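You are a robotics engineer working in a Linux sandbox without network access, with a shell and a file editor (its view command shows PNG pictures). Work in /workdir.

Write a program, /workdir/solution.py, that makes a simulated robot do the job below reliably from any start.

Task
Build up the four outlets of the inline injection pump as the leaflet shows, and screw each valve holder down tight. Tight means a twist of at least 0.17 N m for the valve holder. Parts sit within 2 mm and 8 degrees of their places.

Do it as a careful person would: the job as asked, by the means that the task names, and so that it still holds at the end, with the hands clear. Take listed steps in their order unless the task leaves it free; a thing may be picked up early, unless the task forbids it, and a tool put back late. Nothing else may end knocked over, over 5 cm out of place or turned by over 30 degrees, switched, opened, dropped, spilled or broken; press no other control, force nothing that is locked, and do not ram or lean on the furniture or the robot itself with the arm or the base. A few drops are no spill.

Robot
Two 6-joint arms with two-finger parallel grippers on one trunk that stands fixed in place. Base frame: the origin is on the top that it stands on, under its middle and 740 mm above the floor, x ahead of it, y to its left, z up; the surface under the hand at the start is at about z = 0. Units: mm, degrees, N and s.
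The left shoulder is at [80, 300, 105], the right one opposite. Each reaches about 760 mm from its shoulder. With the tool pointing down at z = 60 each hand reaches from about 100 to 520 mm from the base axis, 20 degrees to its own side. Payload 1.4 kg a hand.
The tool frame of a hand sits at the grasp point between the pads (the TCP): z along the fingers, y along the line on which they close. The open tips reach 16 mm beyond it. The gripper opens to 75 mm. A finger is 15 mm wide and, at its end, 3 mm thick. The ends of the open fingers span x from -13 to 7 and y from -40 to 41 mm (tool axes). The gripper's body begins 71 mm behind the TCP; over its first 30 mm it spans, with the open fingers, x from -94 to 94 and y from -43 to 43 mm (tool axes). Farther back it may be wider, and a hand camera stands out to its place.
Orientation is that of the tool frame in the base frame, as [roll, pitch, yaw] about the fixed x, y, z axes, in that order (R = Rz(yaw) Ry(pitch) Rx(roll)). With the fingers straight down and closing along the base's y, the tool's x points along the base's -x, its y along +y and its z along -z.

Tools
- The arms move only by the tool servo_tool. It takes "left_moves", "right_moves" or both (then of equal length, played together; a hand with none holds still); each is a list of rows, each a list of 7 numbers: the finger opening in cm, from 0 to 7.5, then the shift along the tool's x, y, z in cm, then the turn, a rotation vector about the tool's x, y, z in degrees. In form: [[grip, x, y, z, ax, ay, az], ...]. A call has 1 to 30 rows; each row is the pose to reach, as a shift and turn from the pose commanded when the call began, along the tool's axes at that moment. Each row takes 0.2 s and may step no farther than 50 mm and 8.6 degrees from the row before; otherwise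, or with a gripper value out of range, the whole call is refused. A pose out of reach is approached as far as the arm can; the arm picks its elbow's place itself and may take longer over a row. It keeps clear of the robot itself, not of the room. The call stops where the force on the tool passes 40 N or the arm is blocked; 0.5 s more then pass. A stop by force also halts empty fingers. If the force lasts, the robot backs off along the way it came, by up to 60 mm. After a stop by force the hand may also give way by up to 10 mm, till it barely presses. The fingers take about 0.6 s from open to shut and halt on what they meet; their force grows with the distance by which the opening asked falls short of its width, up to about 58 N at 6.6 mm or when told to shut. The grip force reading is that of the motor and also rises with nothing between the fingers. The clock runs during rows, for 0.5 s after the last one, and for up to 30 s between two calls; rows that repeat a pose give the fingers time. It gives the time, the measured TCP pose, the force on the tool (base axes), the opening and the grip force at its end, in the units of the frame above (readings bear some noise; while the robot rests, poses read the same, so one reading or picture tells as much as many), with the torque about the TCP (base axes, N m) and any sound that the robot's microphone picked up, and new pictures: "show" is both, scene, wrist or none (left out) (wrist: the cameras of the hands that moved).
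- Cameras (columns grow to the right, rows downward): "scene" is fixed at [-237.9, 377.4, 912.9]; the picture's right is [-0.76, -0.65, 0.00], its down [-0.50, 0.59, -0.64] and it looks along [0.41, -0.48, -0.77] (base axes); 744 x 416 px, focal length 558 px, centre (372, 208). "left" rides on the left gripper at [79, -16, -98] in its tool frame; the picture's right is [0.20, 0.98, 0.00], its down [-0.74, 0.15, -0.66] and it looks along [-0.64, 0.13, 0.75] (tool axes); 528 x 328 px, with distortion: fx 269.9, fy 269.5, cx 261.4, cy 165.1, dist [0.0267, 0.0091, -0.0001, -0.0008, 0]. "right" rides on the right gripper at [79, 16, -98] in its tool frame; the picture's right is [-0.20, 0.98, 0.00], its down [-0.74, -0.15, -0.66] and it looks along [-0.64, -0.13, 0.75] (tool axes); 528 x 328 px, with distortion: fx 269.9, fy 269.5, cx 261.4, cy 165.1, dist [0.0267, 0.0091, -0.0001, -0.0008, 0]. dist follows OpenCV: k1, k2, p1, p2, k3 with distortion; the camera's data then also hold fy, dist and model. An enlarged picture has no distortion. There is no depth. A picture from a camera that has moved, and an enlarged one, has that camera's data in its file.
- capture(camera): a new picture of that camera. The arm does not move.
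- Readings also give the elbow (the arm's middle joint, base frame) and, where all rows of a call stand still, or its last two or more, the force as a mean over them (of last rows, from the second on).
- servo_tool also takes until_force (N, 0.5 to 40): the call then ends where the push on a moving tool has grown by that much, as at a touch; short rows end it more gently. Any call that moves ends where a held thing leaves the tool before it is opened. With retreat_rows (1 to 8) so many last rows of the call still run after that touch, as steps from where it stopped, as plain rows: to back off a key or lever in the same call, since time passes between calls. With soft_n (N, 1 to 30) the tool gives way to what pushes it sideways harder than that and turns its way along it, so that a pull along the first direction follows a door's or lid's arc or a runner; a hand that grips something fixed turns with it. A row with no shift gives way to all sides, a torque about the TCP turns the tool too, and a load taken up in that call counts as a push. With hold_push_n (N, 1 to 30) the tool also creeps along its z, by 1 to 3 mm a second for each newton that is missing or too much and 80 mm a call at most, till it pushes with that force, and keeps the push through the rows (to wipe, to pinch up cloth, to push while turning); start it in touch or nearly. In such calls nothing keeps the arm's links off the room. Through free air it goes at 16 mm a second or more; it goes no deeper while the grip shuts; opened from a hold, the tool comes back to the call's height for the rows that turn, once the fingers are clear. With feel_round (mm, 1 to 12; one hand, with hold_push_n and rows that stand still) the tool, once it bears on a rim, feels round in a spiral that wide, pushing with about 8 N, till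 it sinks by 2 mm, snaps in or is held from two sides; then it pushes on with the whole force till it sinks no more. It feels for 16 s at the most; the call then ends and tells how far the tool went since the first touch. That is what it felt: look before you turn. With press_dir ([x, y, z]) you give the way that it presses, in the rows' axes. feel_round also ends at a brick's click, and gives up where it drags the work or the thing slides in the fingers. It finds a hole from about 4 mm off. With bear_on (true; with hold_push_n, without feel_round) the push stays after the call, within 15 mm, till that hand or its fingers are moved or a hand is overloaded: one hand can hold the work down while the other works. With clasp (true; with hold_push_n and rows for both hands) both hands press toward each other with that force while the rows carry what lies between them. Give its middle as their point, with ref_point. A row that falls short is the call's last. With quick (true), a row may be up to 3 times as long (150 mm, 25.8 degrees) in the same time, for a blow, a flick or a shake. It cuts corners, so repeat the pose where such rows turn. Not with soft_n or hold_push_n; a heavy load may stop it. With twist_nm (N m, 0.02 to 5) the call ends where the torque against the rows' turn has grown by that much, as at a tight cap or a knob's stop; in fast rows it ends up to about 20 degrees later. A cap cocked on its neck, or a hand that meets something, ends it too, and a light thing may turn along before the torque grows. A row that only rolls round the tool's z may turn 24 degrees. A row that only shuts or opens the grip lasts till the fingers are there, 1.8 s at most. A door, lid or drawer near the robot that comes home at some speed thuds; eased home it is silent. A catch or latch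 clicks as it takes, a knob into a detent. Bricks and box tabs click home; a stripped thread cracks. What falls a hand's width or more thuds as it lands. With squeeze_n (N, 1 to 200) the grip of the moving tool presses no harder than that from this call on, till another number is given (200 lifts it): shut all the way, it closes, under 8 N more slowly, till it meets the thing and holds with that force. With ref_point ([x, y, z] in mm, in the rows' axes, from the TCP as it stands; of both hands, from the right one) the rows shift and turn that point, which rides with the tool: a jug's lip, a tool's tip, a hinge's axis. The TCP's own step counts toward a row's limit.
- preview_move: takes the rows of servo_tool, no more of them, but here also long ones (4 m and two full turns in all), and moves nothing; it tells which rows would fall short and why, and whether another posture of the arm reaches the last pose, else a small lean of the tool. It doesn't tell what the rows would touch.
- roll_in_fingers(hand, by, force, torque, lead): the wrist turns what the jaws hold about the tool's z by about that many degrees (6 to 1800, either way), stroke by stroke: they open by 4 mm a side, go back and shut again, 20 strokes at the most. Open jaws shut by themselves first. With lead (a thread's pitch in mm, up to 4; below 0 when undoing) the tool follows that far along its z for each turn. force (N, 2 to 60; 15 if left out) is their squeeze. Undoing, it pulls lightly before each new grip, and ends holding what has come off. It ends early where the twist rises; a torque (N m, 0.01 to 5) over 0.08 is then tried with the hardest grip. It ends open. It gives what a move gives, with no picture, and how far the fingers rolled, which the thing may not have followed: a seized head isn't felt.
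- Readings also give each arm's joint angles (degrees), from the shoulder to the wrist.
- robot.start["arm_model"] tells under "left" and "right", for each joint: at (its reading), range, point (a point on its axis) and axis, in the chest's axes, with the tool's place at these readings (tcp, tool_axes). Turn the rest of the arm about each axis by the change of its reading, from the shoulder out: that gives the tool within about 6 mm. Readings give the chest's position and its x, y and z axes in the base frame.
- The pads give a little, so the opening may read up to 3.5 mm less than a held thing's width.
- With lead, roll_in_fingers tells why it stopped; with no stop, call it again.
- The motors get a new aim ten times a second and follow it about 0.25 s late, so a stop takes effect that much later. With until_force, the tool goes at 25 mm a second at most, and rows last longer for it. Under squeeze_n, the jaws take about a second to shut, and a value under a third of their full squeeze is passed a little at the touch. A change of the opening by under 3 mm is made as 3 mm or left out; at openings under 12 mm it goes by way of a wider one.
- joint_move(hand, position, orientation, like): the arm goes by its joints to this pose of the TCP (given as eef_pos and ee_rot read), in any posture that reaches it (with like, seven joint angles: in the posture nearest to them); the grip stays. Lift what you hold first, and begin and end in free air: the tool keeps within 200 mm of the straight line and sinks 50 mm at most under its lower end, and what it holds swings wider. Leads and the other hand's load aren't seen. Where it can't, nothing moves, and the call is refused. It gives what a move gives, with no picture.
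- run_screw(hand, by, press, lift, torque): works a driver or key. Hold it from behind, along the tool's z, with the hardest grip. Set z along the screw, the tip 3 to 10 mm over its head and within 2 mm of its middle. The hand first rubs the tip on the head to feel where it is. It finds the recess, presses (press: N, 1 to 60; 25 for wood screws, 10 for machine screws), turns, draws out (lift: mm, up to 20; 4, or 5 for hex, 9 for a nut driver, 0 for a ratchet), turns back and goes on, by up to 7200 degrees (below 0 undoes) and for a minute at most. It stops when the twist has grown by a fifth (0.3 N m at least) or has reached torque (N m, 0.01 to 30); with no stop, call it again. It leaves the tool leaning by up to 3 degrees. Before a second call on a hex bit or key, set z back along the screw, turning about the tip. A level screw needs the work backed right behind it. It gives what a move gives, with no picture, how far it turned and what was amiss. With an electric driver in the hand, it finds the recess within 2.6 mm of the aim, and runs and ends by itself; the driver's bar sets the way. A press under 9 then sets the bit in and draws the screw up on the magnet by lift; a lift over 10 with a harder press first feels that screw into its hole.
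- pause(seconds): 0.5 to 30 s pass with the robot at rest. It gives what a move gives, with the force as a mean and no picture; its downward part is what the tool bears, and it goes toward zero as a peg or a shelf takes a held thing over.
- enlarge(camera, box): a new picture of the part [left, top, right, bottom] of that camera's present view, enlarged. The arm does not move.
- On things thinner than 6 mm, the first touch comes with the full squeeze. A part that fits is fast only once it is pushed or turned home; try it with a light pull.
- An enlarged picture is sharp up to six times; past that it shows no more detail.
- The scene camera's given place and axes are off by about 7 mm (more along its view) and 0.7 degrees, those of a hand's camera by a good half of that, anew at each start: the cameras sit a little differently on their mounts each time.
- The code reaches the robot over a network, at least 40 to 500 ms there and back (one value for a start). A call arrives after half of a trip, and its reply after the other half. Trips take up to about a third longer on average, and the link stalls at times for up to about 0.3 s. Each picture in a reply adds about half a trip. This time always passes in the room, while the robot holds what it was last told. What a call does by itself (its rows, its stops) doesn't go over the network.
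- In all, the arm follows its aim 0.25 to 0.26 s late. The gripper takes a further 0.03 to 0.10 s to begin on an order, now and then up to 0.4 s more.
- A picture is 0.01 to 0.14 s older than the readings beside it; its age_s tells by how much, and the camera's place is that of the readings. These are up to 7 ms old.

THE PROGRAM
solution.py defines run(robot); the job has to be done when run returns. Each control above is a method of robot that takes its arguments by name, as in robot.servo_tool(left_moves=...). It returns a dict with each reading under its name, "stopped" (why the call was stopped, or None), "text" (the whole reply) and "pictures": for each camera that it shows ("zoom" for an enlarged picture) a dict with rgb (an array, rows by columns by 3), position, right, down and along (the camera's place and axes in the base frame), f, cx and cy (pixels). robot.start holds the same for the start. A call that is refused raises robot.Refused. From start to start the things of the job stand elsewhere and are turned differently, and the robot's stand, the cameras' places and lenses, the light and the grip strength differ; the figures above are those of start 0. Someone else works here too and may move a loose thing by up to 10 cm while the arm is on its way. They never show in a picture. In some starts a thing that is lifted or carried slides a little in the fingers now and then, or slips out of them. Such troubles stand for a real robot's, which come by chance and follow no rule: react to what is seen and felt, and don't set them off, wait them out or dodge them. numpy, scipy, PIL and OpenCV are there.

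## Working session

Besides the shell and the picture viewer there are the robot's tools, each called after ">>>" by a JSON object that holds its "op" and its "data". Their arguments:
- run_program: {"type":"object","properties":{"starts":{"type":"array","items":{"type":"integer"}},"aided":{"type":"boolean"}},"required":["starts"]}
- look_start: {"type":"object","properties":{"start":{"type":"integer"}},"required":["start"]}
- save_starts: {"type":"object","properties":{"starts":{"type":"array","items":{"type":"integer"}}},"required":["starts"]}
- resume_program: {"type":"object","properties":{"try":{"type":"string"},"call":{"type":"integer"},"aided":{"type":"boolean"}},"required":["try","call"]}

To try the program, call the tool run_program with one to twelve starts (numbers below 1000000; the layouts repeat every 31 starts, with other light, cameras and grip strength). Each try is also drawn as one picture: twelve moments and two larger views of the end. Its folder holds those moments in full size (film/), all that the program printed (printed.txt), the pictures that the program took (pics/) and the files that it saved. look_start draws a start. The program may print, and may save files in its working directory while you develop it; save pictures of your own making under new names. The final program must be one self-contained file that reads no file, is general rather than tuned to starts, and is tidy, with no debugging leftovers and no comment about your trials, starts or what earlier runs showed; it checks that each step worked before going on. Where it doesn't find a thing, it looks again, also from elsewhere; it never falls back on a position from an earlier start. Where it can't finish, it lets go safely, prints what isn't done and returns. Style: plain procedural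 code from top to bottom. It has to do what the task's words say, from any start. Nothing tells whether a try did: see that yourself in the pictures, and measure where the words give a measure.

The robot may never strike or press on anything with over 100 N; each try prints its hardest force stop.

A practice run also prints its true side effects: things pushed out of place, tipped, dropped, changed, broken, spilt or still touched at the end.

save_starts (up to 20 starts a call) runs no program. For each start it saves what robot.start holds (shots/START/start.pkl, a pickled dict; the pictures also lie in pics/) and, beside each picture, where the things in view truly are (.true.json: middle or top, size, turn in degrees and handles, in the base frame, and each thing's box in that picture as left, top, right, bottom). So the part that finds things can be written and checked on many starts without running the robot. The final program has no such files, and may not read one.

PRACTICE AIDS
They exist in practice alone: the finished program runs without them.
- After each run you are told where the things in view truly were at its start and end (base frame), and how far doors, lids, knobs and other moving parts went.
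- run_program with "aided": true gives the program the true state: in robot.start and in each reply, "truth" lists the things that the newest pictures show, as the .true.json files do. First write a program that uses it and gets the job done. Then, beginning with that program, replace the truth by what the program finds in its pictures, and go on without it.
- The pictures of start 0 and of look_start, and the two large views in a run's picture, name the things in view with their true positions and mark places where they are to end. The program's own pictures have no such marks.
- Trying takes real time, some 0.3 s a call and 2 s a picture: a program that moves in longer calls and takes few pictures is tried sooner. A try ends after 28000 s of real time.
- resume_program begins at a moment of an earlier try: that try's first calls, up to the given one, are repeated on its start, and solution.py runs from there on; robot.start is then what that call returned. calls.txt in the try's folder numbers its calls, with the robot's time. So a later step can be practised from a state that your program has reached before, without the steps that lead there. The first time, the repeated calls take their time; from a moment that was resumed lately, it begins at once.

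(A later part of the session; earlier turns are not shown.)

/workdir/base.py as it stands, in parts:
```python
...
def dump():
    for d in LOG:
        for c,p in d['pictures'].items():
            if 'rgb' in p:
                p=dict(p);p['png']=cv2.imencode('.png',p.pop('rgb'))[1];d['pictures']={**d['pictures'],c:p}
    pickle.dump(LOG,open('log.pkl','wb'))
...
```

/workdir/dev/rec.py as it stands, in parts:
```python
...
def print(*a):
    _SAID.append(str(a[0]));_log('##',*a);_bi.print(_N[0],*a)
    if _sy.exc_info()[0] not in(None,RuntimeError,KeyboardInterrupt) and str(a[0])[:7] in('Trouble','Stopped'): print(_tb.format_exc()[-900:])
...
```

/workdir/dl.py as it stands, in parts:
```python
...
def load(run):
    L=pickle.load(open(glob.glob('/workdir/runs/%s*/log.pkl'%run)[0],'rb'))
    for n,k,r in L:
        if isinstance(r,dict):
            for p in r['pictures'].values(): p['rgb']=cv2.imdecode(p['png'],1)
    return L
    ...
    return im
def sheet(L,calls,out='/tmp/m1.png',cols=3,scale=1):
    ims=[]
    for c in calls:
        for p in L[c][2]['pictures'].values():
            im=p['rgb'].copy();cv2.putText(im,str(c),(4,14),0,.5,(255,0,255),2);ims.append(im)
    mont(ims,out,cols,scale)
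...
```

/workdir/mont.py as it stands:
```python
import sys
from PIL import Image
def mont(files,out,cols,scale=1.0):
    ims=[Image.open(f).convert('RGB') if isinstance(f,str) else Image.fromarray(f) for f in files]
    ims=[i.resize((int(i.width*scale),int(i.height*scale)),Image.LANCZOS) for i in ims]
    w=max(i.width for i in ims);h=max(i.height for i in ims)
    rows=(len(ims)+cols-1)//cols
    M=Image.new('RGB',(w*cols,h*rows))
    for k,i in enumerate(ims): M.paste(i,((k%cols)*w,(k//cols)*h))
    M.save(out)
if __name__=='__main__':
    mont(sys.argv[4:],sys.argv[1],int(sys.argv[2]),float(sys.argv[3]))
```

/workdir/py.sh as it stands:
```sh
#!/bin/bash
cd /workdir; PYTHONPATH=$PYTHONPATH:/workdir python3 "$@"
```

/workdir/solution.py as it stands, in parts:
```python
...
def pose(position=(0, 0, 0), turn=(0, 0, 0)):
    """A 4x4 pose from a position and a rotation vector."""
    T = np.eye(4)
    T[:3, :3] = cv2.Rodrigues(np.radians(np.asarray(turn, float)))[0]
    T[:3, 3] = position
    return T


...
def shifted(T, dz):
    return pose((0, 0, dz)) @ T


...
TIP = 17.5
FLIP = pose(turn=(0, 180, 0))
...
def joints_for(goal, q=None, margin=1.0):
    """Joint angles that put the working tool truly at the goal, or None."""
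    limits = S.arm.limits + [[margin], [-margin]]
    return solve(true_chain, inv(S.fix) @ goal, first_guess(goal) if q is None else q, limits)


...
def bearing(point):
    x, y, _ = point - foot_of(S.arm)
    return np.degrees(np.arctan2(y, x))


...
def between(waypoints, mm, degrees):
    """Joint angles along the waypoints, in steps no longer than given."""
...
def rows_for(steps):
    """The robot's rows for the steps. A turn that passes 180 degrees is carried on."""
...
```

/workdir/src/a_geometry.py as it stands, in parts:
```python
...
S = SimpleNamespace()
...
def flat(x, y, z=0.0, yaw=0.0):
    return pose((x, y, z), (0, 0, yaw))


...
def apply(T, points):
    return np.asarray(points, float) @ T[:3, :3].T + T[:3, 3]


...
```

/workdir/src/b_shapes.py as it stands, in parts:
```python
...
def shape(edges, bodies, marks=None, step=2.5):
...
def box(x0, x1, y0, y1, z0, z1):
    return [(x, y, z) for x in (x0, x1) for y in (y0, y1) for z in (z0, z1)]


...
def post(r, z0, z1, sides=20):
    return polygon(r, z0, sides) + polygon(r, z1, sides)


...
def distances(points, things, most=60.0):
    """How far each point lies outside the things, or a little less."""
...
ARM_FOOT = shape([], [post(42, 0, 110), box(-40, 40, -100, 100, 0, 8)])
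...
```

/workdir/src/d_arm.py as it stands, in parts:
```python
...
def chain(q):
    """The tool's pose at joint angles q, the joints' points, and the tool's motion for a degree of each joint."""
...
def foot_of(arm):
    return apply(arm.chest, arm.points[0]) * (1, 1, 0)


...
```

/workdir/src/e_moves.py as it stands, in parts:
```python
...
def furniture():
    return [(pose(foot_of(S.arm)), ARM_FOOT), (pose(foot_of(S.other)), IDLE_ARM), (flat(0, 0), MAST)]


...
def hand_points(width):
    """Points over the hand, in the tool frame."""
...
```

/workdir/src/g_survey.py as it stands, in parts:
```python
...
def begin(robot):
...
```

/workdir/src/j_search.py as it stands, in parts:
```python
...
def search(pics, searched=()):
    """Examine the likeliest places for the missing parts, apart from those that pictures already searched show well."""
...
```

```bash
cd /workdir && cat > /tmp/a.py <<'EOF'
from dl import *
import re
for run in ('033_start0','033_start5','030_start11','033_start1','033_start7'):
    L=load(run)
    for i,(n,k,r) in enumerate(L):
        if isinstance(r,dict) and ('would meet' in r['text'] or (n=='preview_move' and 'short' in r['text'])):
            t=r['text']
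            m=[l for l in t.split('\n') if 'meet' in l or 'short' in l]
            print(run,i,n,m[0][:400] if m else t[:300], r.get('right_joint angles'), r.get('right_eef_pos'), r.get('right_ee_rot'), r.get('right_width'))
EOF
./py.sh /tmp/a.py
```

```text
033_start0 844 servo_tool right hand out of reach, approached as far as the arm can: row 2 (row 2: the arm would meet the robot's body; short by 5.0 mm and 1.0 degrees) [83.0, -16.7, 0.0, 142.4, 64.2, 101.2, -36.3] [130.1, -204.7, 41.3] [-176.9, -14.6, -60.1] 33.6
033_start0 855 servo_tool right hand out of reach, approached as far as the arm can: row 6 (row 6: the arm would meet the robot's body; short by 5.0 mm and 0.0 degrees) [87.5, -8.3, 0.0, 138.6, 68.0, 104.3, -31.1] [127.5, -203.1, 47.8] [-177.5, -22.9, -59.6] 32.5
033_start0 866 servo_tool right hand out of reach, approached as far as the arm can: row 5 (row 5: the arm would meet the robot's body; short by 10.0 mm and 0.0 degrees) [91.9, 1.5, 0.0, 134.6, 73.3, 107.7, -24.6] [124.8, -203.7, 56.2] [-177.5, -33.8, -59.5] 33.3
033_start0 890 servo_tool right hand out of reach, approached as far as the arm can: row 3 (row 3: the arm would meet the robot's body; short by 6.0 mm and 2.0 degrees) [85.6, -13.1, 0.0, 141.1, 65.1, 103.2, -33.7] [129.0, -202.7, 42.2] [-176.5, -18.2, -59.8] 32.8
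033_start0 901 servo_tool right hand out of reach, approached as far as the arm can: row 6 (row 6: the arm would meet the robot's body; short by 10.0 mm and 0.0 degrees) [89.2, -3.7, 0.0, 136.6, 70.6, 105.8, -28.0] [126.3, -204.5, 51.8] [-177.9, -28.0, -60.0] 32.5
033_start0 913 servo_tool right hand out of reach, approached as far as the arm can: row 3 (row 3: the arm would meet the robot's body; short by 3.0 mm and 1.0 degrees) [80.4, -21.9, 0.0, 143.7, 63.7, 99.0, -39.8] [130.6, -205.1, 42.1] [-176.6, -10.0, -59.7] 32.8
033_start5 594 servo_tool right hand out of reach, approached as far as the arm can: row 2 (row 2: the arm would meet the robot's body; short by 4.0 mm and 1.0 degrees) [-60.3, -31.1, 0.0, 145.6, 59.4, 104.5, 54.4] [119.0, -417.7, 38.8] [-176.4, 15.3, 65.0] 32.9
030_start11 1096 servo_tool right hand out of reach, approached as far as the arm can: row 3 (row 3: the arm would meet the robot's body; short by 5.0 mm and 1.0 degrees) [72.2, -19.4, 0.0, 143.0, 66.0, 96.7, -39.8] [135.0, -222.5, 41.6] [178.9, -11.7, -67.4] 32.8
```

```bash
cd /workdir && cat > /tmp/a.py <<'EOF'
from dl import *
L=load('033_start0')
begin(SimpleNamespace(start=L[0][2]))
print(S.arm.points, S.arm.axes, S.arm.limits, S.arm.zero, foot_of(S.arm))
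qs=[[83.0, -16.7, 142.4, 64.2, 101.2, -36.3],[87.5, -8.3,138.6, 68.0, 104.3, -31.1],[91.9, 1.5,134.6, 73.3, 107.7, -24.6],[85.6, -13.1,141.1, 65.1, 103.2, -33.7],[89.2, -3.7,136.6, 70.6, 105.8, -28.0],[80.4, -21.9,143.7, 63.7, 99.0, -39.8],[-60.3, -31.1,145.6, 59.4, 104.5, 54.4],[72.2, -19.4,143.0, 66.0, 96.7, -39.8]]
pts=hand_points(33)
for q in qs:
    q=np.array(q);T,j,_=chain(q);p=apply(T,pts)
    up=j[2]-j[1];al=np.clip((p-j[1])@up/(up@up),0,1);d=norm(p-j[1]-np.outer(al,up),axis=1)
    f=distances(p,furniture()[:1],200)
    R=flat(0,0,0,-q[0])
    loc=lambda x:apply(R,x-foot_of(S.arm)).round()
    print(q,'upper',d.min().round(),pts[d.argmin()].round(),'foot',f.min().round(),pts[f.argmin()].round(),'tcp',loc(T[:3,3]),'cam',loc(apply(T,S.camera[:3,3])),'j',loc(j)[1:].tolist())
print([r['text'] for n,k,r in L if n=='preview_move'][5])
print(L[844][2]['text'])
EOF
./py.sh /tmp/a.py
```

```text
[[  60.  -300.   -40.9]
 [  80.  -299.9    0. ]
 [ 191.  -299.5  239.6]
 [ 441.8 -298.6  266.3]
 [ 482.  -298.5  192.6]
 [ 442.8 -298.5  157. ]] [[ 0.          0.          1.        ]
 [-0.00359998  0.99999352  0.        ]
 [-0.00359998  0.99999352  0.        ]
 [-0.00359998  0.99999352  0.        ]
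 [-0.99995302 -0.00359983 -0.00899958]
 [ 0.00899954  0.00459977 -0.99994892]] [[-148.  -88.    2.  -88.    2. -118.]
 [ 173.  118.  175.   88.  178.  118.]] [ 0.21 24.87 72.82 81.8  89.74  0.43] [  60.1 -300.     0. ]
[ 83.  -16.7 142.4  64.2 101.2 -36.3] upper 62.0 [  6.  46. -66.] foot 14.0 [-6. 20. 18.] tcp [103. -58.  41.] cam [ 49. -72. 155.] j [[20.0, 0.0, 105.0], [-56.0, 0.0, 358.0], [178.0, 0.0, 264.0], [204.0, -0.0, 184.0], [159.0, -7.0, 157.0]]
[ 87.5  -8.3 138.6  68.  104.3 -31.1] upper 64.0 [  81.   34. -110.] foot 21.0 [-6. 20. 18.] tcp [100. -63.  48.] cam [ 60. -65. 168.] j [[20.0, 0.0, 105.0], [-18.0, 0.0, 366.0], [207.0, 0.0, 254.0], [222.0, -0.0, 171.0], [174.0, -9.0, 151.0]]
[ 91.9   1.5 134.6  73.3 107.7 -24.6] upper 60.0 [  81.   34. -110.] foot 30.0 [-6. 20. 18.] tcp [ 94. -68.  56.] cam [ 75. -55. 180.] j [[20.0, 0.0, 105.0], [27.0, 0.0, 369.0], [240.0, 0.0, 234.0], [238.0, -0.0, 150.0], [187.0, -11.0, 140.0]]
[ 85.6 -13.1 141.1  65.1 103.2 -33.7] upper 65.0 [  81.   34. -110.] foot 15.0 [-6. 20. 18.] tcp [102. -62.  43.] cam [ 53. -69. 159.] j [[20.0, 0.0, 105.0], [-40.0, 0.0, 362.0], [190.0, 0.0, 259.0], [212.0, -0.0, 178.0], [166.0, -8.0, 153.0]]
[ 89.2  -3.7 136.6  70.6 105.8 -28. ] upper 62.0 [  81.   34. -110.] foot 25.0 [-6. 20. 18.] tcp [ 97. -65.  52.] cam [ 66. -60. 175.] j [[20.0, 0.0, 105.0], [3.0, 0.0, 369.0], [223.0, 0.0, 246.0], [230.0, -0.0, 162.0], [180.0, -10.0, 147.0]]
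[ 80.4 -21.9 143.7  63.7  99.  -39.8] upper 58.0 [  6.  46. -66.] foot 15.0 [-6. 20. 18.] tcp [105. -54.  42.] cam [ 45. -76. 152.] j [[20.0, 0.0, 105.0], [-79.0, 0.0, 350.0], [161.0, 0.0, 272.0], [194.0, -0.0, 195.0], [151.0, -6.0, 164.0]]
[-60.3 -31.1 145.6  59.4 104.5  54.4] upper 64.0 [  6. -46. -66.] foot 13.0 [  6. -16.  18.] tcp [132.  -7.  39.] cam [ 91.  88. 112.] j [[20.0, 0.0, 105.0], [-116.0, 0.0, 331.0], [131.0, 0.0, 284.0], [179.0, -0.0, 215.0], [143.0, -9.0, 177.0]]
[ 72.2 -19.4 143.   66.   96.7 -39.8] upper 54.0 [  6.  46. -66.] foot 16.0 [-6. 20. 18.] tcp [ 97. -47.  42.] cam [ 44. -73. 154.] j [[20.0, 0.0, 105.0], [-68.0, 0.0, 354.0], [169.0, 0.0, 269.0], [196.0, -0.0, 189.0], [151.0, -4.0, 161.0]]
every row is in reach
clock: 1617.2
left_eef_pos: [236.4, 547.5, 240.2]
left_ee_rot: [-179.6, 18.0, -124.6]
left_force: [0.4, 0.2, -0.2]
left_moment: [0.02, 0.0, 0.03]
left_width: 75.0
left_grip_force: 0.1
left_joint angles: [-54.7, 5.8, 0.0, 70.9, 85.2, 89.8, 0.7]
left_elbow: [87.1, 337.9, 368.0]
right_eef_pos: [130.1, -204.7, 41.3]
right_ee_rot: [-176.9, -14.6, -60.1]
right_force: [0.6, 0.3, 0.6]
right_moment: [0.02, 0.0, 0.0]
right_width: 33.6
right_grip_force: 0.1
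right_joint angles: [83.0, -16.7, 0.0, 142.4, 64.2, 101.2, -36.3]
right_elbow: [52.8, -356.0, 358.2]
right hand out of reach, approached as far as the arm can: row 2 (row 2: the arm would meet the robot's body; short by 5.0 mm and 1.0 degrees)
right joints allow a turn about the tool's z of: [10.0, 0.0]
chest position: [0.1, 0.0, 105.1]
chest axes: [[1.0, 0.0, 0.0], [0.0, 1.0, 0.0], [0.0, 0.0, 1.0]]
```

View /workdir/runs/033_start0/film.png

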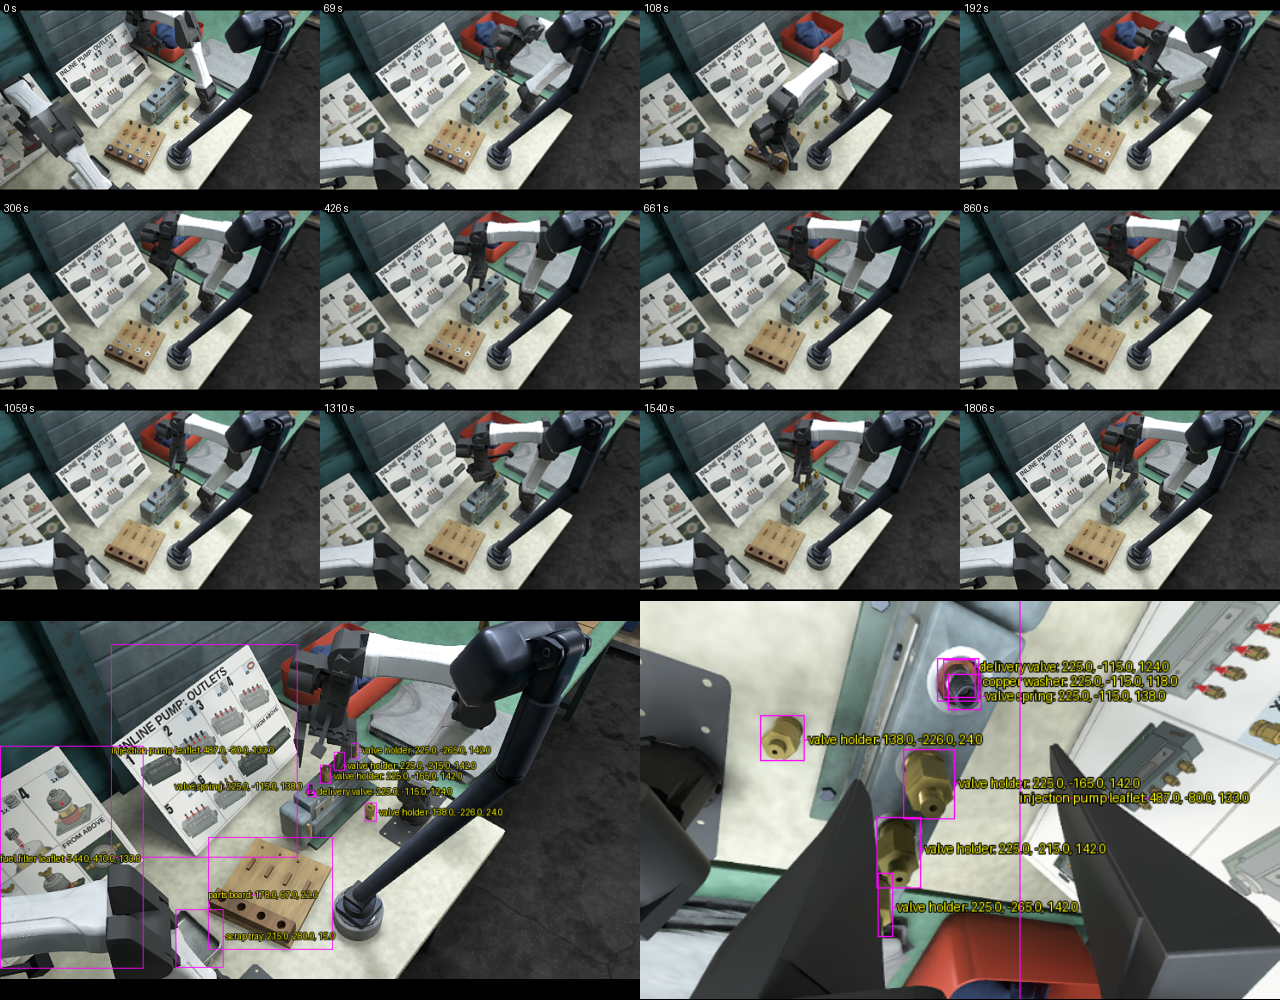

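```bash
cd /workdir && cat > /tmp/x.py <<'EOF'


def run(robot):
    import pickle,re
    begin(robot)
    out=[]
    rng=np.random.default_rng(0)
    for n in range(900):
        x,y=rng.uniform(85,175),rng.uniform(-470,-130)
        p=np.array([x,y,0.]);tilt=rng.choice([0,0,-15,-30,15,30]);turn=rng.uniform(-115,115)
        if norm(p-foot_of(S.arm))<75: continue
        T=pose(p)@flat(0,0,0,bearing(p)+turn)@pose(turn=(0,-tilt,0))@FLIP@pose((0,0,-TIP))
        q=joints_for(shifted(T,90),None,3.0)
        if q is None: continue
        qs=[q]
        for z in (60,30,10):
            qs.append(joints_for(shifted(T,z),qs[-1],1.0))
            if qs[-1] is None: break
        if qs[-1] is None: continue
        S.opening=rng.choice([22,33,33,50])
        steps=between([S.q,q],120,40)+qs[1:]
        try: t=robot.preview_move(**rows_for(steps))['text']
        except Exception as e: t='refused '+str(e)
        out.append((x,y,tilt,turn,S.opening,len(steps),np.array(qs),t))
        if len(out)>=420: break
    pickle.dump(out,open('prev.pkl','wb'))
    for o in out[:25]: print(np.round(o[:6]),o[7][:300])
EOF
cat src/[a-y]_*.py /tmp/x.py > solution.py
```

```text
(no output)
```

>>> {"op": "run_program", "data": {"starts": [0]}}

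```text
start 0: the program ran to its end; ended at 52 s after 420 calls; force stops 0; side effects: none; picture: runs/034_start0/film.png
truly, at the start (base frame, mm): pump barrel middle [93.0, 124.0, 36.0], turned -75.0 degrees; delivery valve middle [107.0, 70.0, 23.0], turned -75.0 degrees; copper washer middle [121.0, 20.0, 21.0], turned -75.0 degrees; valve spring middle [134.0, -28.0, 22.0], turned -75.0 degrees; pump barrel middle [136.0, 136.0, 36.0], turned -75.0 degrees; delivery valve middle [151.0, 82.0, 23.0], turned -75.0 degrees; copper washer middle [165.0, 32.0, 21.0], turned -75.0 degrees; valve spring middle [178.0, -16.0, 22.0], turned -75.0 degrees; pump barrel middle [180.0, 148.0, 36.0], turned -75.0 degrees; delivery valve middle [194.0, 94.0, 23.0], turned -75.0 degrees; copper washer middle [208.0, 44.0, 21.0], turned -75.0 degrees; valve spring middle [221.0, -5.0, 22.0], turned -75.0 degrees; pump barrel middle [223.0, 160.0, 36.0], turned -75.0 degrees; delivery valve middle [238.0, 106.0, 23.0], turned -75.0 degrees; copper washer middle [251.0, 55.0, 21.0], turned -75.0 degrees; valve spring middle [264.0, 7.0, 22.0], turned -75.0 degrees
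truly, at the end (base frame, mm): pump barrel middle [93.0, 124.0, 36.0], turned -75.0 degrees; delivery valve middle [107.0, 70.0, 23.0], turned -75.0 degrees; copper washer middle [121.0, 20.0, 21.0], turned -75.0 degrees; valve spring middle [134.0, -28.0, 22.0], turned -75.0 degrees; pump barrel middle [136.0, 136.0, 36.0], turned -75.0 degrees; delivery valve middle [151.0, 82.0, 23.0], turned -75.0 degrees; copper washer middle [165.0, 32.0, 21.0], turned -75.0 degrees; valve spring middle [178.0, -16.0, 22.0], turned -75.0 degrees; pump barrel middle [180.0, 148.0, 36.0], turned -75.0 degrees; delivery valve middle [194.0, 94.0, 23.0], turned -75.0 degrees; copper washer middle [208.0, 44.0, 21.0], turned -75.0 degrees; valve spring middle [221.0, -5.0, 22.0], turned -75.0 degrees; pump barrel middle [223.0, 160.0, 36.0], turned -75.0 degrees; delivery valve middle [238.0, 106.0, 23.0], turned -75.0 degrees; copper washer middle [251.0, 55.0, 21.0], turned -75.0 degrees; valve spring middle [264.0, 7.0, 22.0], turned -75.0 degrees
 would meet the robot's body; short by 10.0 mm and 0.0 degrees; no clear posture reaches the last pose from here; it does with the tool turned by [13.0, 8.0, 0.0] degrees about the base axes)
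[ 103. -439.  -15.   18.   50.    7.] every row is in reach
[ 145. -402.    0.  102.   22.    6.] right hand would fall short: row 5, 6 (row 5: the arm would meet the robot's body; short by 6.0 mm and 0.0 degrees; no clear posture reaches the last pose from here; it does with the tool turned by [-12.0, 9.0, 0.0] degrees about the base axes)
[ 125. -145.    0.  -17.   33.    7.] every row is in reach
[ 153. -301.   30.    7.   22.    6.] right hand would fall short: row 3, 4, 5, 6 (row 3: the arm would meet the robot's body; short by 40.0 mm and 5.0 degrees; no clear posture reaches the last pose from here)
[ 122. -220.   15.   49.   50.    7.] right hand would fall short: row 4, 5, 6, 7 (row 4: the arm would meet the robot's body; short by 6.0 mm and 2.0 degrees; no clear posture reaches the last pose from here)
[ 172. -465.    0.  111.   50.    7.] every row is in reach
[ 171. -419.  -30.   90.   50.    6.] every row is in reach
[ 159. -307.    0.   69.   22.    6.] right hand would fall short: row 3, 4, 5, 6 (row 3: the arm would meet the robot's body; short by 10.0 mm and 3.0 degrees; no clear posture reaches the last pose from here; it does with the tool turned by [-27.0, 12.0, 0.0] degrees about the base axes)
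[ 168. -380.  -15.  -13.   33.    6.] every row is in reach
[ 169. -456.   15.   26.   33.    6.] every row is in reach
[  88. -225.    0.   59.   22.    8.] right hand would fall short: row 5, 6, 7, 8 (row 5: the arm would meet the robot's body; short by 28.0 mm and 13.0 degrees; no clear posture reaches the last pose from here)
[ 131. -154.    0.   79.   22.    7.] every row is in reach
[ 136. -382.  -15.  -59.   22.    7.] right hand would fall short: row 6, 7 (row 6: the arm would meet the robot's body; short by 29.0 mm and 0.0 degrees; no clear posture reaches the last pose from here)
[ 105. -428.   30.  -49.   50.    7.] right hand would fall short: row 6, 7 (row 6: the arm would meet the robot's body; short by 31.0 mm and 0.0 degrees; no clear posture reaches the last pose from here)
[ 171. -344.   15.   12.   22.    6.] right hand would fall short: row 3, 4, 5, 6 (row 3: the arm would meet the robot's body; short by 10.0 mm and 1.0 degrees; no clear posture reaches the last pose from here)
[ 160. -467.   15.  -31.   22.    7.] every row is in reach
```

```bash
cd /workdir && cat > /tmp/a.py <<'EOF'
from dl import *
import re
L=load('033_start0')
begin(SimpleNamespace(start=L[0][2]))
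D=pickle.load(open('runs/034_start0/prev.pkl','rb'))
X=[];Y=[]
for x,y,tilt,turn,op,n,qs,t in D:
    m=re.search(r'short: row ([\d, ]+) \(row \d+: ([^;]*); short by ([\d.]+) mm and ([\d.]+)',t)
    rows=[int(a) for a in m.group(1).split(',')] if m else []
    if m and 'body' not in m.group(2): print(t[:150]);continue
    for j,q in enumerate(qs):
        r=n+j
        if rows and rows[0]<n: break
        X.append((q,op));Y.append(r in rows)
Y=np.array(Y);print(len(Y),Y.mean())
pickle.dump((X,Y),open('/tmp/xy.pkl','wb'))
import matplotlib;matplotlib.use('Agg');import matplotlib.pyplot as plt
fig,ax=plt.subplots(1,4,figsize=(16,8))
for (q,op),b in zip(X,Y):
    tip=apply(chain(q)[0],(0,0,TIP));j=np.argmin(abs(np.array([90,60,30,10])-tip[2]))
    ax[j].plot(tip[0],tip[1],'rx' if b else 'g.')
for a in ax:a.set_aspect('equal')
plt.tight_layout();plt.savefig('/tmp/m1.png',dpi=75)
EOF
./py.sh /tmp/a.py
```

```text
780 0.05384615384615385Traceback (most recent call last):
  File "/tmp/a.py", line 17, in <module>
    import matplotlib;matplotlib.use('Agg');import matplotlib.pyplot as plt
    ^^^^^^^^^^^^^^^^^
ModuleNotFoundError: No module named 'matplotlib'
```

```bash
cd /workdir && cat > /tmp/a.py <<'EOF'
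from dl import *
import re
L=load('033_start0')
begin(SimpleNamespace(start=L[0][2]))
D=pickle.load(open('runs/034_start0/prev.pkl','rb'))
X=[];Y=[]
for x,y,tilt,turn,op,n,qs,t in D:
    m=re.search(r'short: row ([\d, ]+) \(row \d+: ([^;]*); short by ([\d.]+) mm and ([\d.]+)',t)
    rows=[int(a) for a in m.group(1).split(',')] if m else []
    if m and 'body' not in m.group(2): print(t[:150]);continue
    for j,q in enumerate(qs):
        r=n-3+j
        X.append((q,op));Y.append(r in rows)
        if r in rows: break
Y=np.array(Y);print(len(Y),Y.mean())
pickle.dump((X,Y),open('/tmp/xy.pkl','wb'))
im=np.full((800,4*300,3),255,'u1')
for (q,op),b in zip(X,Y):
    tip=apply(chain(q)[0],(0,0,TIP));j=np.argmin(abs(np.array([90,60,30,10])-tip[2]))
    cv2.circle(im,(int(j*300+(tip[0]-50)*2),int((tip[1]+500)*2)),4,(0,0,255) if b else (0,160,0),-1)
cv2.imwrite('/tmp/m1.png',im)
EOF
./py.sh /tmp/a.py
```

```text
1240 0.2153225806451613
```

View /tmp/m1.png

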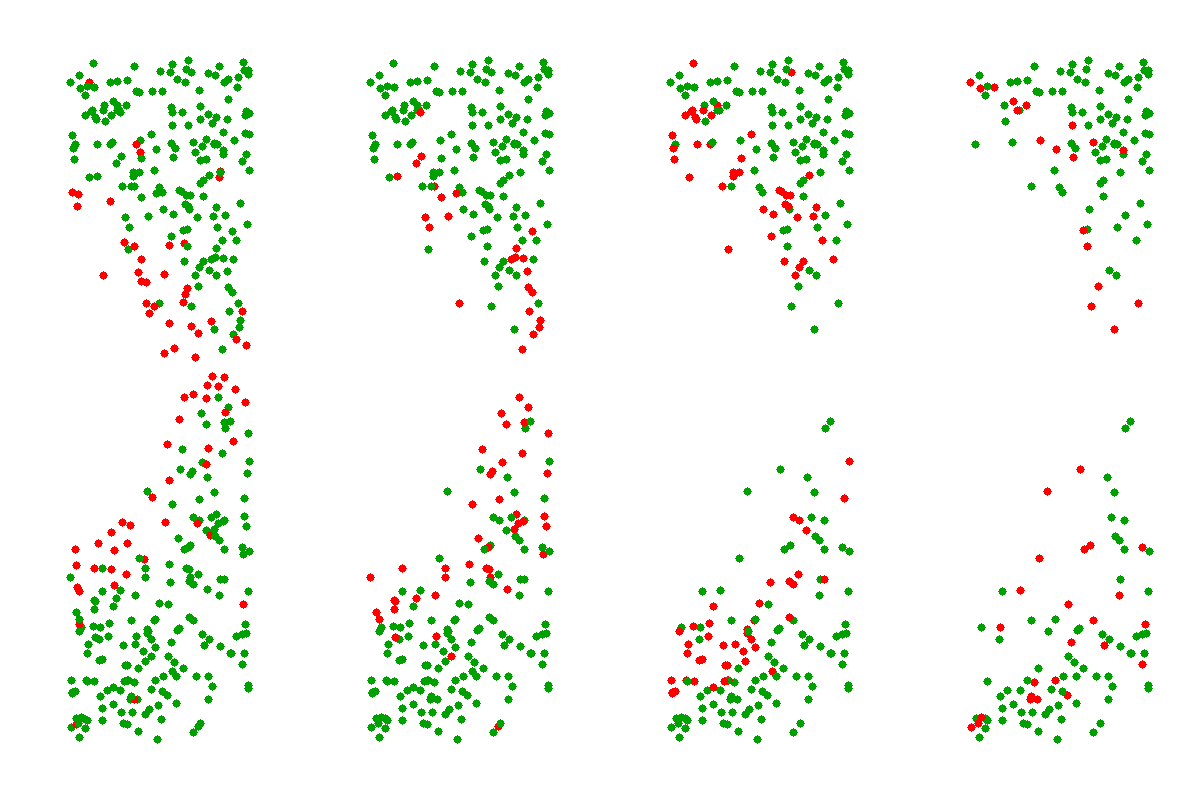

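```bash
cd /workdir && cat > /tmp/a.py <<'EOF'
from dl import *
L=load('033_start0')
begin(SimpleNamespace(start=L[0][2]))
X,Y=pickle.load(open('/tmp/xy.pkl','rb'))
F=foot_of(S.arm)
P=[];U=[]
for q,op in X:
    T,j,_=chain(q);p=apply(T,hand_points(op));up=j[2]-j[1];al=np.clip((p-j[1])@up/(up@up),0,1)
    U.append(norm(p-j[1]-np.outer(al,up),axis=1).min());P.append(p-F)
U=np.array(U)
def ev(f):
    d=np.array([f(p) for p in P])
    best=min((np.sum(((d<m)|(U<u))!=Y),m,u) for m in range(0,70,2) for u in range(20,70,2))
    return best,d
def hull(a,b,r,h):
    sh=shape([],[post(r,0,h,12)+box(-a,a,-b,b,0,8)]);return lambda p:distances(p,[(np.eye(4),sh)],200).min()
def caps(b,z):
    return lambda p:norm(p-np.c_[0*p[:,0],p[:,1].clip(-b,b),0*p[:,0]+z],axis=1).min()-30
print('now',ev(lambda p:distances(p,[(np.eye(4),ARM_FOOT)],200).min())[0])
res=[]
for a,b,r,h in itertools.product((36,42),(100,),(30,42),(45,65,90,110)):
    res.append((ev(hull(a,b,r,h))[0],a,b,r,h))
for r in sorted(res)[:5]:print(r)
res=[(ev(caps(b,z))[0],b,z) for b in (40,60,80,100) for z in (0,15,30)]
for r in sorted(res)[:5]:print(r)
EOF
time ./py.sh /tmp/a.py
```

```text
now (np.int64(180), 0, 48)
((np.int64(158), 28, 42), 36, 100, 30, 110)
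((np.int64(159), 22, 42), 42, 100, 42, 110)
((np.int64(159), 30, 42), 36, 100, 42, 90)
((np.int64(163), 20, 42), 36, 100, 42, 110)
((np.int64(165), 30, 42), 36, 100, 30, 90)
((np.int64(158), 36, 48), 80, 0)
((np.int64(160), 4, 48), 100, 30)
((np.int64(160), 16, 48), 100, 15)
((np.int64(160), 20, 48), 80, 30)
((np.int64(162), 30, 48), 80, 15)
real	0m5.093s
user	0m4.847s
sys	0m0.393s
```

```bash
cd /workdir && cat > /tmp/a.py <<'EOF'
from dl import *
import re
from scipy.optimize import minimize
L=load('033_start0')
begin(SimpleNamespace(start=L[0][2]))
D=pickle.load(open('runs/034_start0/prev.pkl','rb'))
X=[];Y=[]
for x,y,tilt,turn,op,n,qs,t in D:
    m=re.search(r'short: row ([\d, ]+) \(row \d+: ([^;]*); short by ([\d.]+) mm and ([\d.]+)',t)
    rows=[int(a) for a in m.group(1).split(',')] if m else []
    if rows and rows[0]<=n-3: continue
    for j,q in enumerate(qs):
        r=n-3+j
        X.append((q,op));Y.append(r in rows)
        if r in rows: break
Y=np.array(Y);print(len(Y),Y.sum())
pickle.dump((X,Y),open('/tmp/xy.pkl','wb'))
F=foot_of(S.arm)
Ts=np.array([chain(q)[0] for q,op in X]);Ts[:,:3,3]-=F;ops=np.array([op for q,op in X])
J=np.array([chain(q)[1]-F for q,op in X])
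def seg(p,a,b):
    d=b-a;t=(((p-a)*d).sum(-1)/((d*d).sum(-1)+1e-9)).clip(0,1);return norm(p-a-t[...,None]*d,axis=-1)
def W(p): return np.einsum('nij,nkj->nki',Ts[:,:3,:3],np.broadcast_to(p,(len(Ts),)+p.shape[-2:]))+Ts[:,None,:3,3]
s=np.linspace(0,1,7)[:,None]
def model(v):
    b,zb,r1,fx,fz,gx,gz,ky,oy,h,r2,r3,bx0,bx1,bz,r4,cx=v
    f=(np.array([fx,0,fz])*(1-s)+np.array([gx,0,gz])*s)[None]
    yy=(ky*ops+oy)[:,None,None]*np.array([0,1,0])
    f=W(np.concatenate([f+yy,f-yy],1))
    body=W((np.array([bx0,0,bz])*(1-s)+np.array([bx1,0,bz])*s)[None])
    A,B=np.array([cx,-b,zb]),np.array([cx,b,zb])
    d1=seg(f,A,B).min(1)-r1
    d2=seg(f,np.zeros(3),np.array([0,0,h])).min(1)-r2
    d3=seg(body,np.zeros(3),np.array([0,0,h])).min(1)-r3
    d4=seg(body,J[:,1:2],J[:,2:3]).min(1)-r4
    return np.array([d1,d2,d3,d4])
def loss(v,T=3):
    d=model(v).min(0);return np.mean(np.log1p(np.exp(np.where(Y,d,-d).clip(-60,12)/T)))+1e-5*np.sum((v-v0)**2*(np.abs(v0)>1))/100
v0=np.array([80,10,65,-10,0,-40,-50,.5,5,90,70,90,-80,60,-85,70,0.])
r=minimize(loss,v0,method='Powell',options=dict(maxiter=30));v=r.x
d=model(v);print(v.round(1),r.fun,np.sum((d.min(0)<0)!=Y),np.bincount(d.argmin(0)[Y]))
for i in np.where((d.min(0)<0)!=Y)[0][:30]: print(Y[i],d[:,i].round(),apply(Ts[i],(0,0,TIP)).round(),X[i][0].round(),X[i][1])
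EOF
time ./py.sh /tmp/a.py
```

```text
1166 193
[  60.5   44.1   64.    -0.7  -33.4  -49.8  -57.8   -0.    50.2   77.    81.7   55.4  -73.8   96.6 -132.    47.5   -8.8] 0.18607995351683565 90 [78 67  0 48]
True [ 13.  51. 141.  87.] [ 74. 148.  10.] [ 95.  10. 130.  63. 109. -37.] 33
False [25. -5. 71. 36.] [103.  14.  30.] [ -5. -29. 144.  65.  90.  33.] 33
False [19. -5. 56. 29.] [103.  14.  10.] [ -5. -28. 148.  60.  90.  33.] 33
True [27.  3. 70. 51.] [113.  63.  60.] [  7. -46. 144.  69.  63. -62.] 33
True [ 6.  1. 44. 28.] [109. -48.  10.] [-22. -40. 152.  57. 100.  42.] 33
True [  2.   9. 107.  85.] [100.  98.  10.] [ 62. -25. 146.  59.  90. -69.] 22
True [  9.   1. 110.  86.] [ 97. -92.  30.] [-63. -32. 145.  67.  90.  84.] 33
True [  4.   1. 111.  86.] [  85. -102.   30.] [-31. -31. 145.  66.  90. -83.] 22
True [27.  4. 62. 36.] [ 84. -77.  10.] [-30. -25. 147.  59.  90. -34.] 33
False [-3. 12. 83. 40.] [ 95. -65.  10.] [-57.  -9. 141.  62.  83.  29.] 33
True [  0.  21. 117.  96.] [ 92. 123.  10.] [ 73. -20. 144.  63. 119. 104.] 22
False [65. 61. 20. -0.] [113. 117.  10.] [ 46. -28. 147.  46.  95.  17.] 33
False [-2. -4. 64. 23.] [ 86. -47.  30.] [-40. -30. 144.  66.  90.  27.] 33
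True [18. 53. 57.  2.] [ 40. 130.  30.] [ 76. -18. 138.  61.  90. -10.] 50
True [27. 17. 84. 13.] [89. 50. 60.] [ 37. -29. 137.  72.  90. -18.] 33
True [52. 74. 31. 10.] [ 89. 163.  60.] [ 55. -40. 144.  48.  78. -21.] 33
True [56. 67. 60.  5.] [  95. -112.   30.] [-48. -16. 136.  60.  90.  -6.] 33
True [19. 19. 65. 27.] [85. 89. 60.] [ 45. -40. 141.  66.  83. -29.] 22
False [63. 24. 84. -5.] [91.  7. 90.] [  5. -48. 136.  77.  92.   9.] 33
True [57. 53. 81.  3.] [112.  58.  60.] [ 29. -22. 133.  69.  90.  -5.] 22
True [ 14.   5. 116.  72.] [  60. -114.   30.] [-19.  -4. 139.  67. 110. -39.] 50
True [ 10.   2. 112.  87.] [  80. -105.   30.] [-51. -31. 144.  68. 105.  90.] 50
True [ 10.   2. 115.  90.] [  48. -118.   60.] [-66. -35. 139.  72. 104.  71.] 22
True [40. 39. 12.  3.] [ 76. 136.  30.] [ 71. -48. 153.  49. 105.  28.] 33
True [45. 69. 61.  5.] [  36. -144.   30.] [-74. -15. 136.  60.  90.  -6.] 33
True [27. 42. 62. 21.] [ 65. 128.  60.] [ 62. -35. 139.  62.  84. -23.] 33
True [ 7. 35. 74. 34.] [ 66. 120.  30.] [ 69. -20. 139.  61.  90. -26.] 33
True [61. 84. 50.  7.] [ 102. -125.   10.] [-50. -10. 137.  54.  90.  -3.] 50
False [ -2.  -1. 115.  83.] [  83. -102.   60.] [-104.  -17.  142.   74.   66.   50.] 33
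True [30. 13. 84. 10.] [91. 31. 60.] [ 27. -31. 138.  73.  90. -17.] 22
real	0m34.772s
user	0m34.667s
sys	0m0.272s
```

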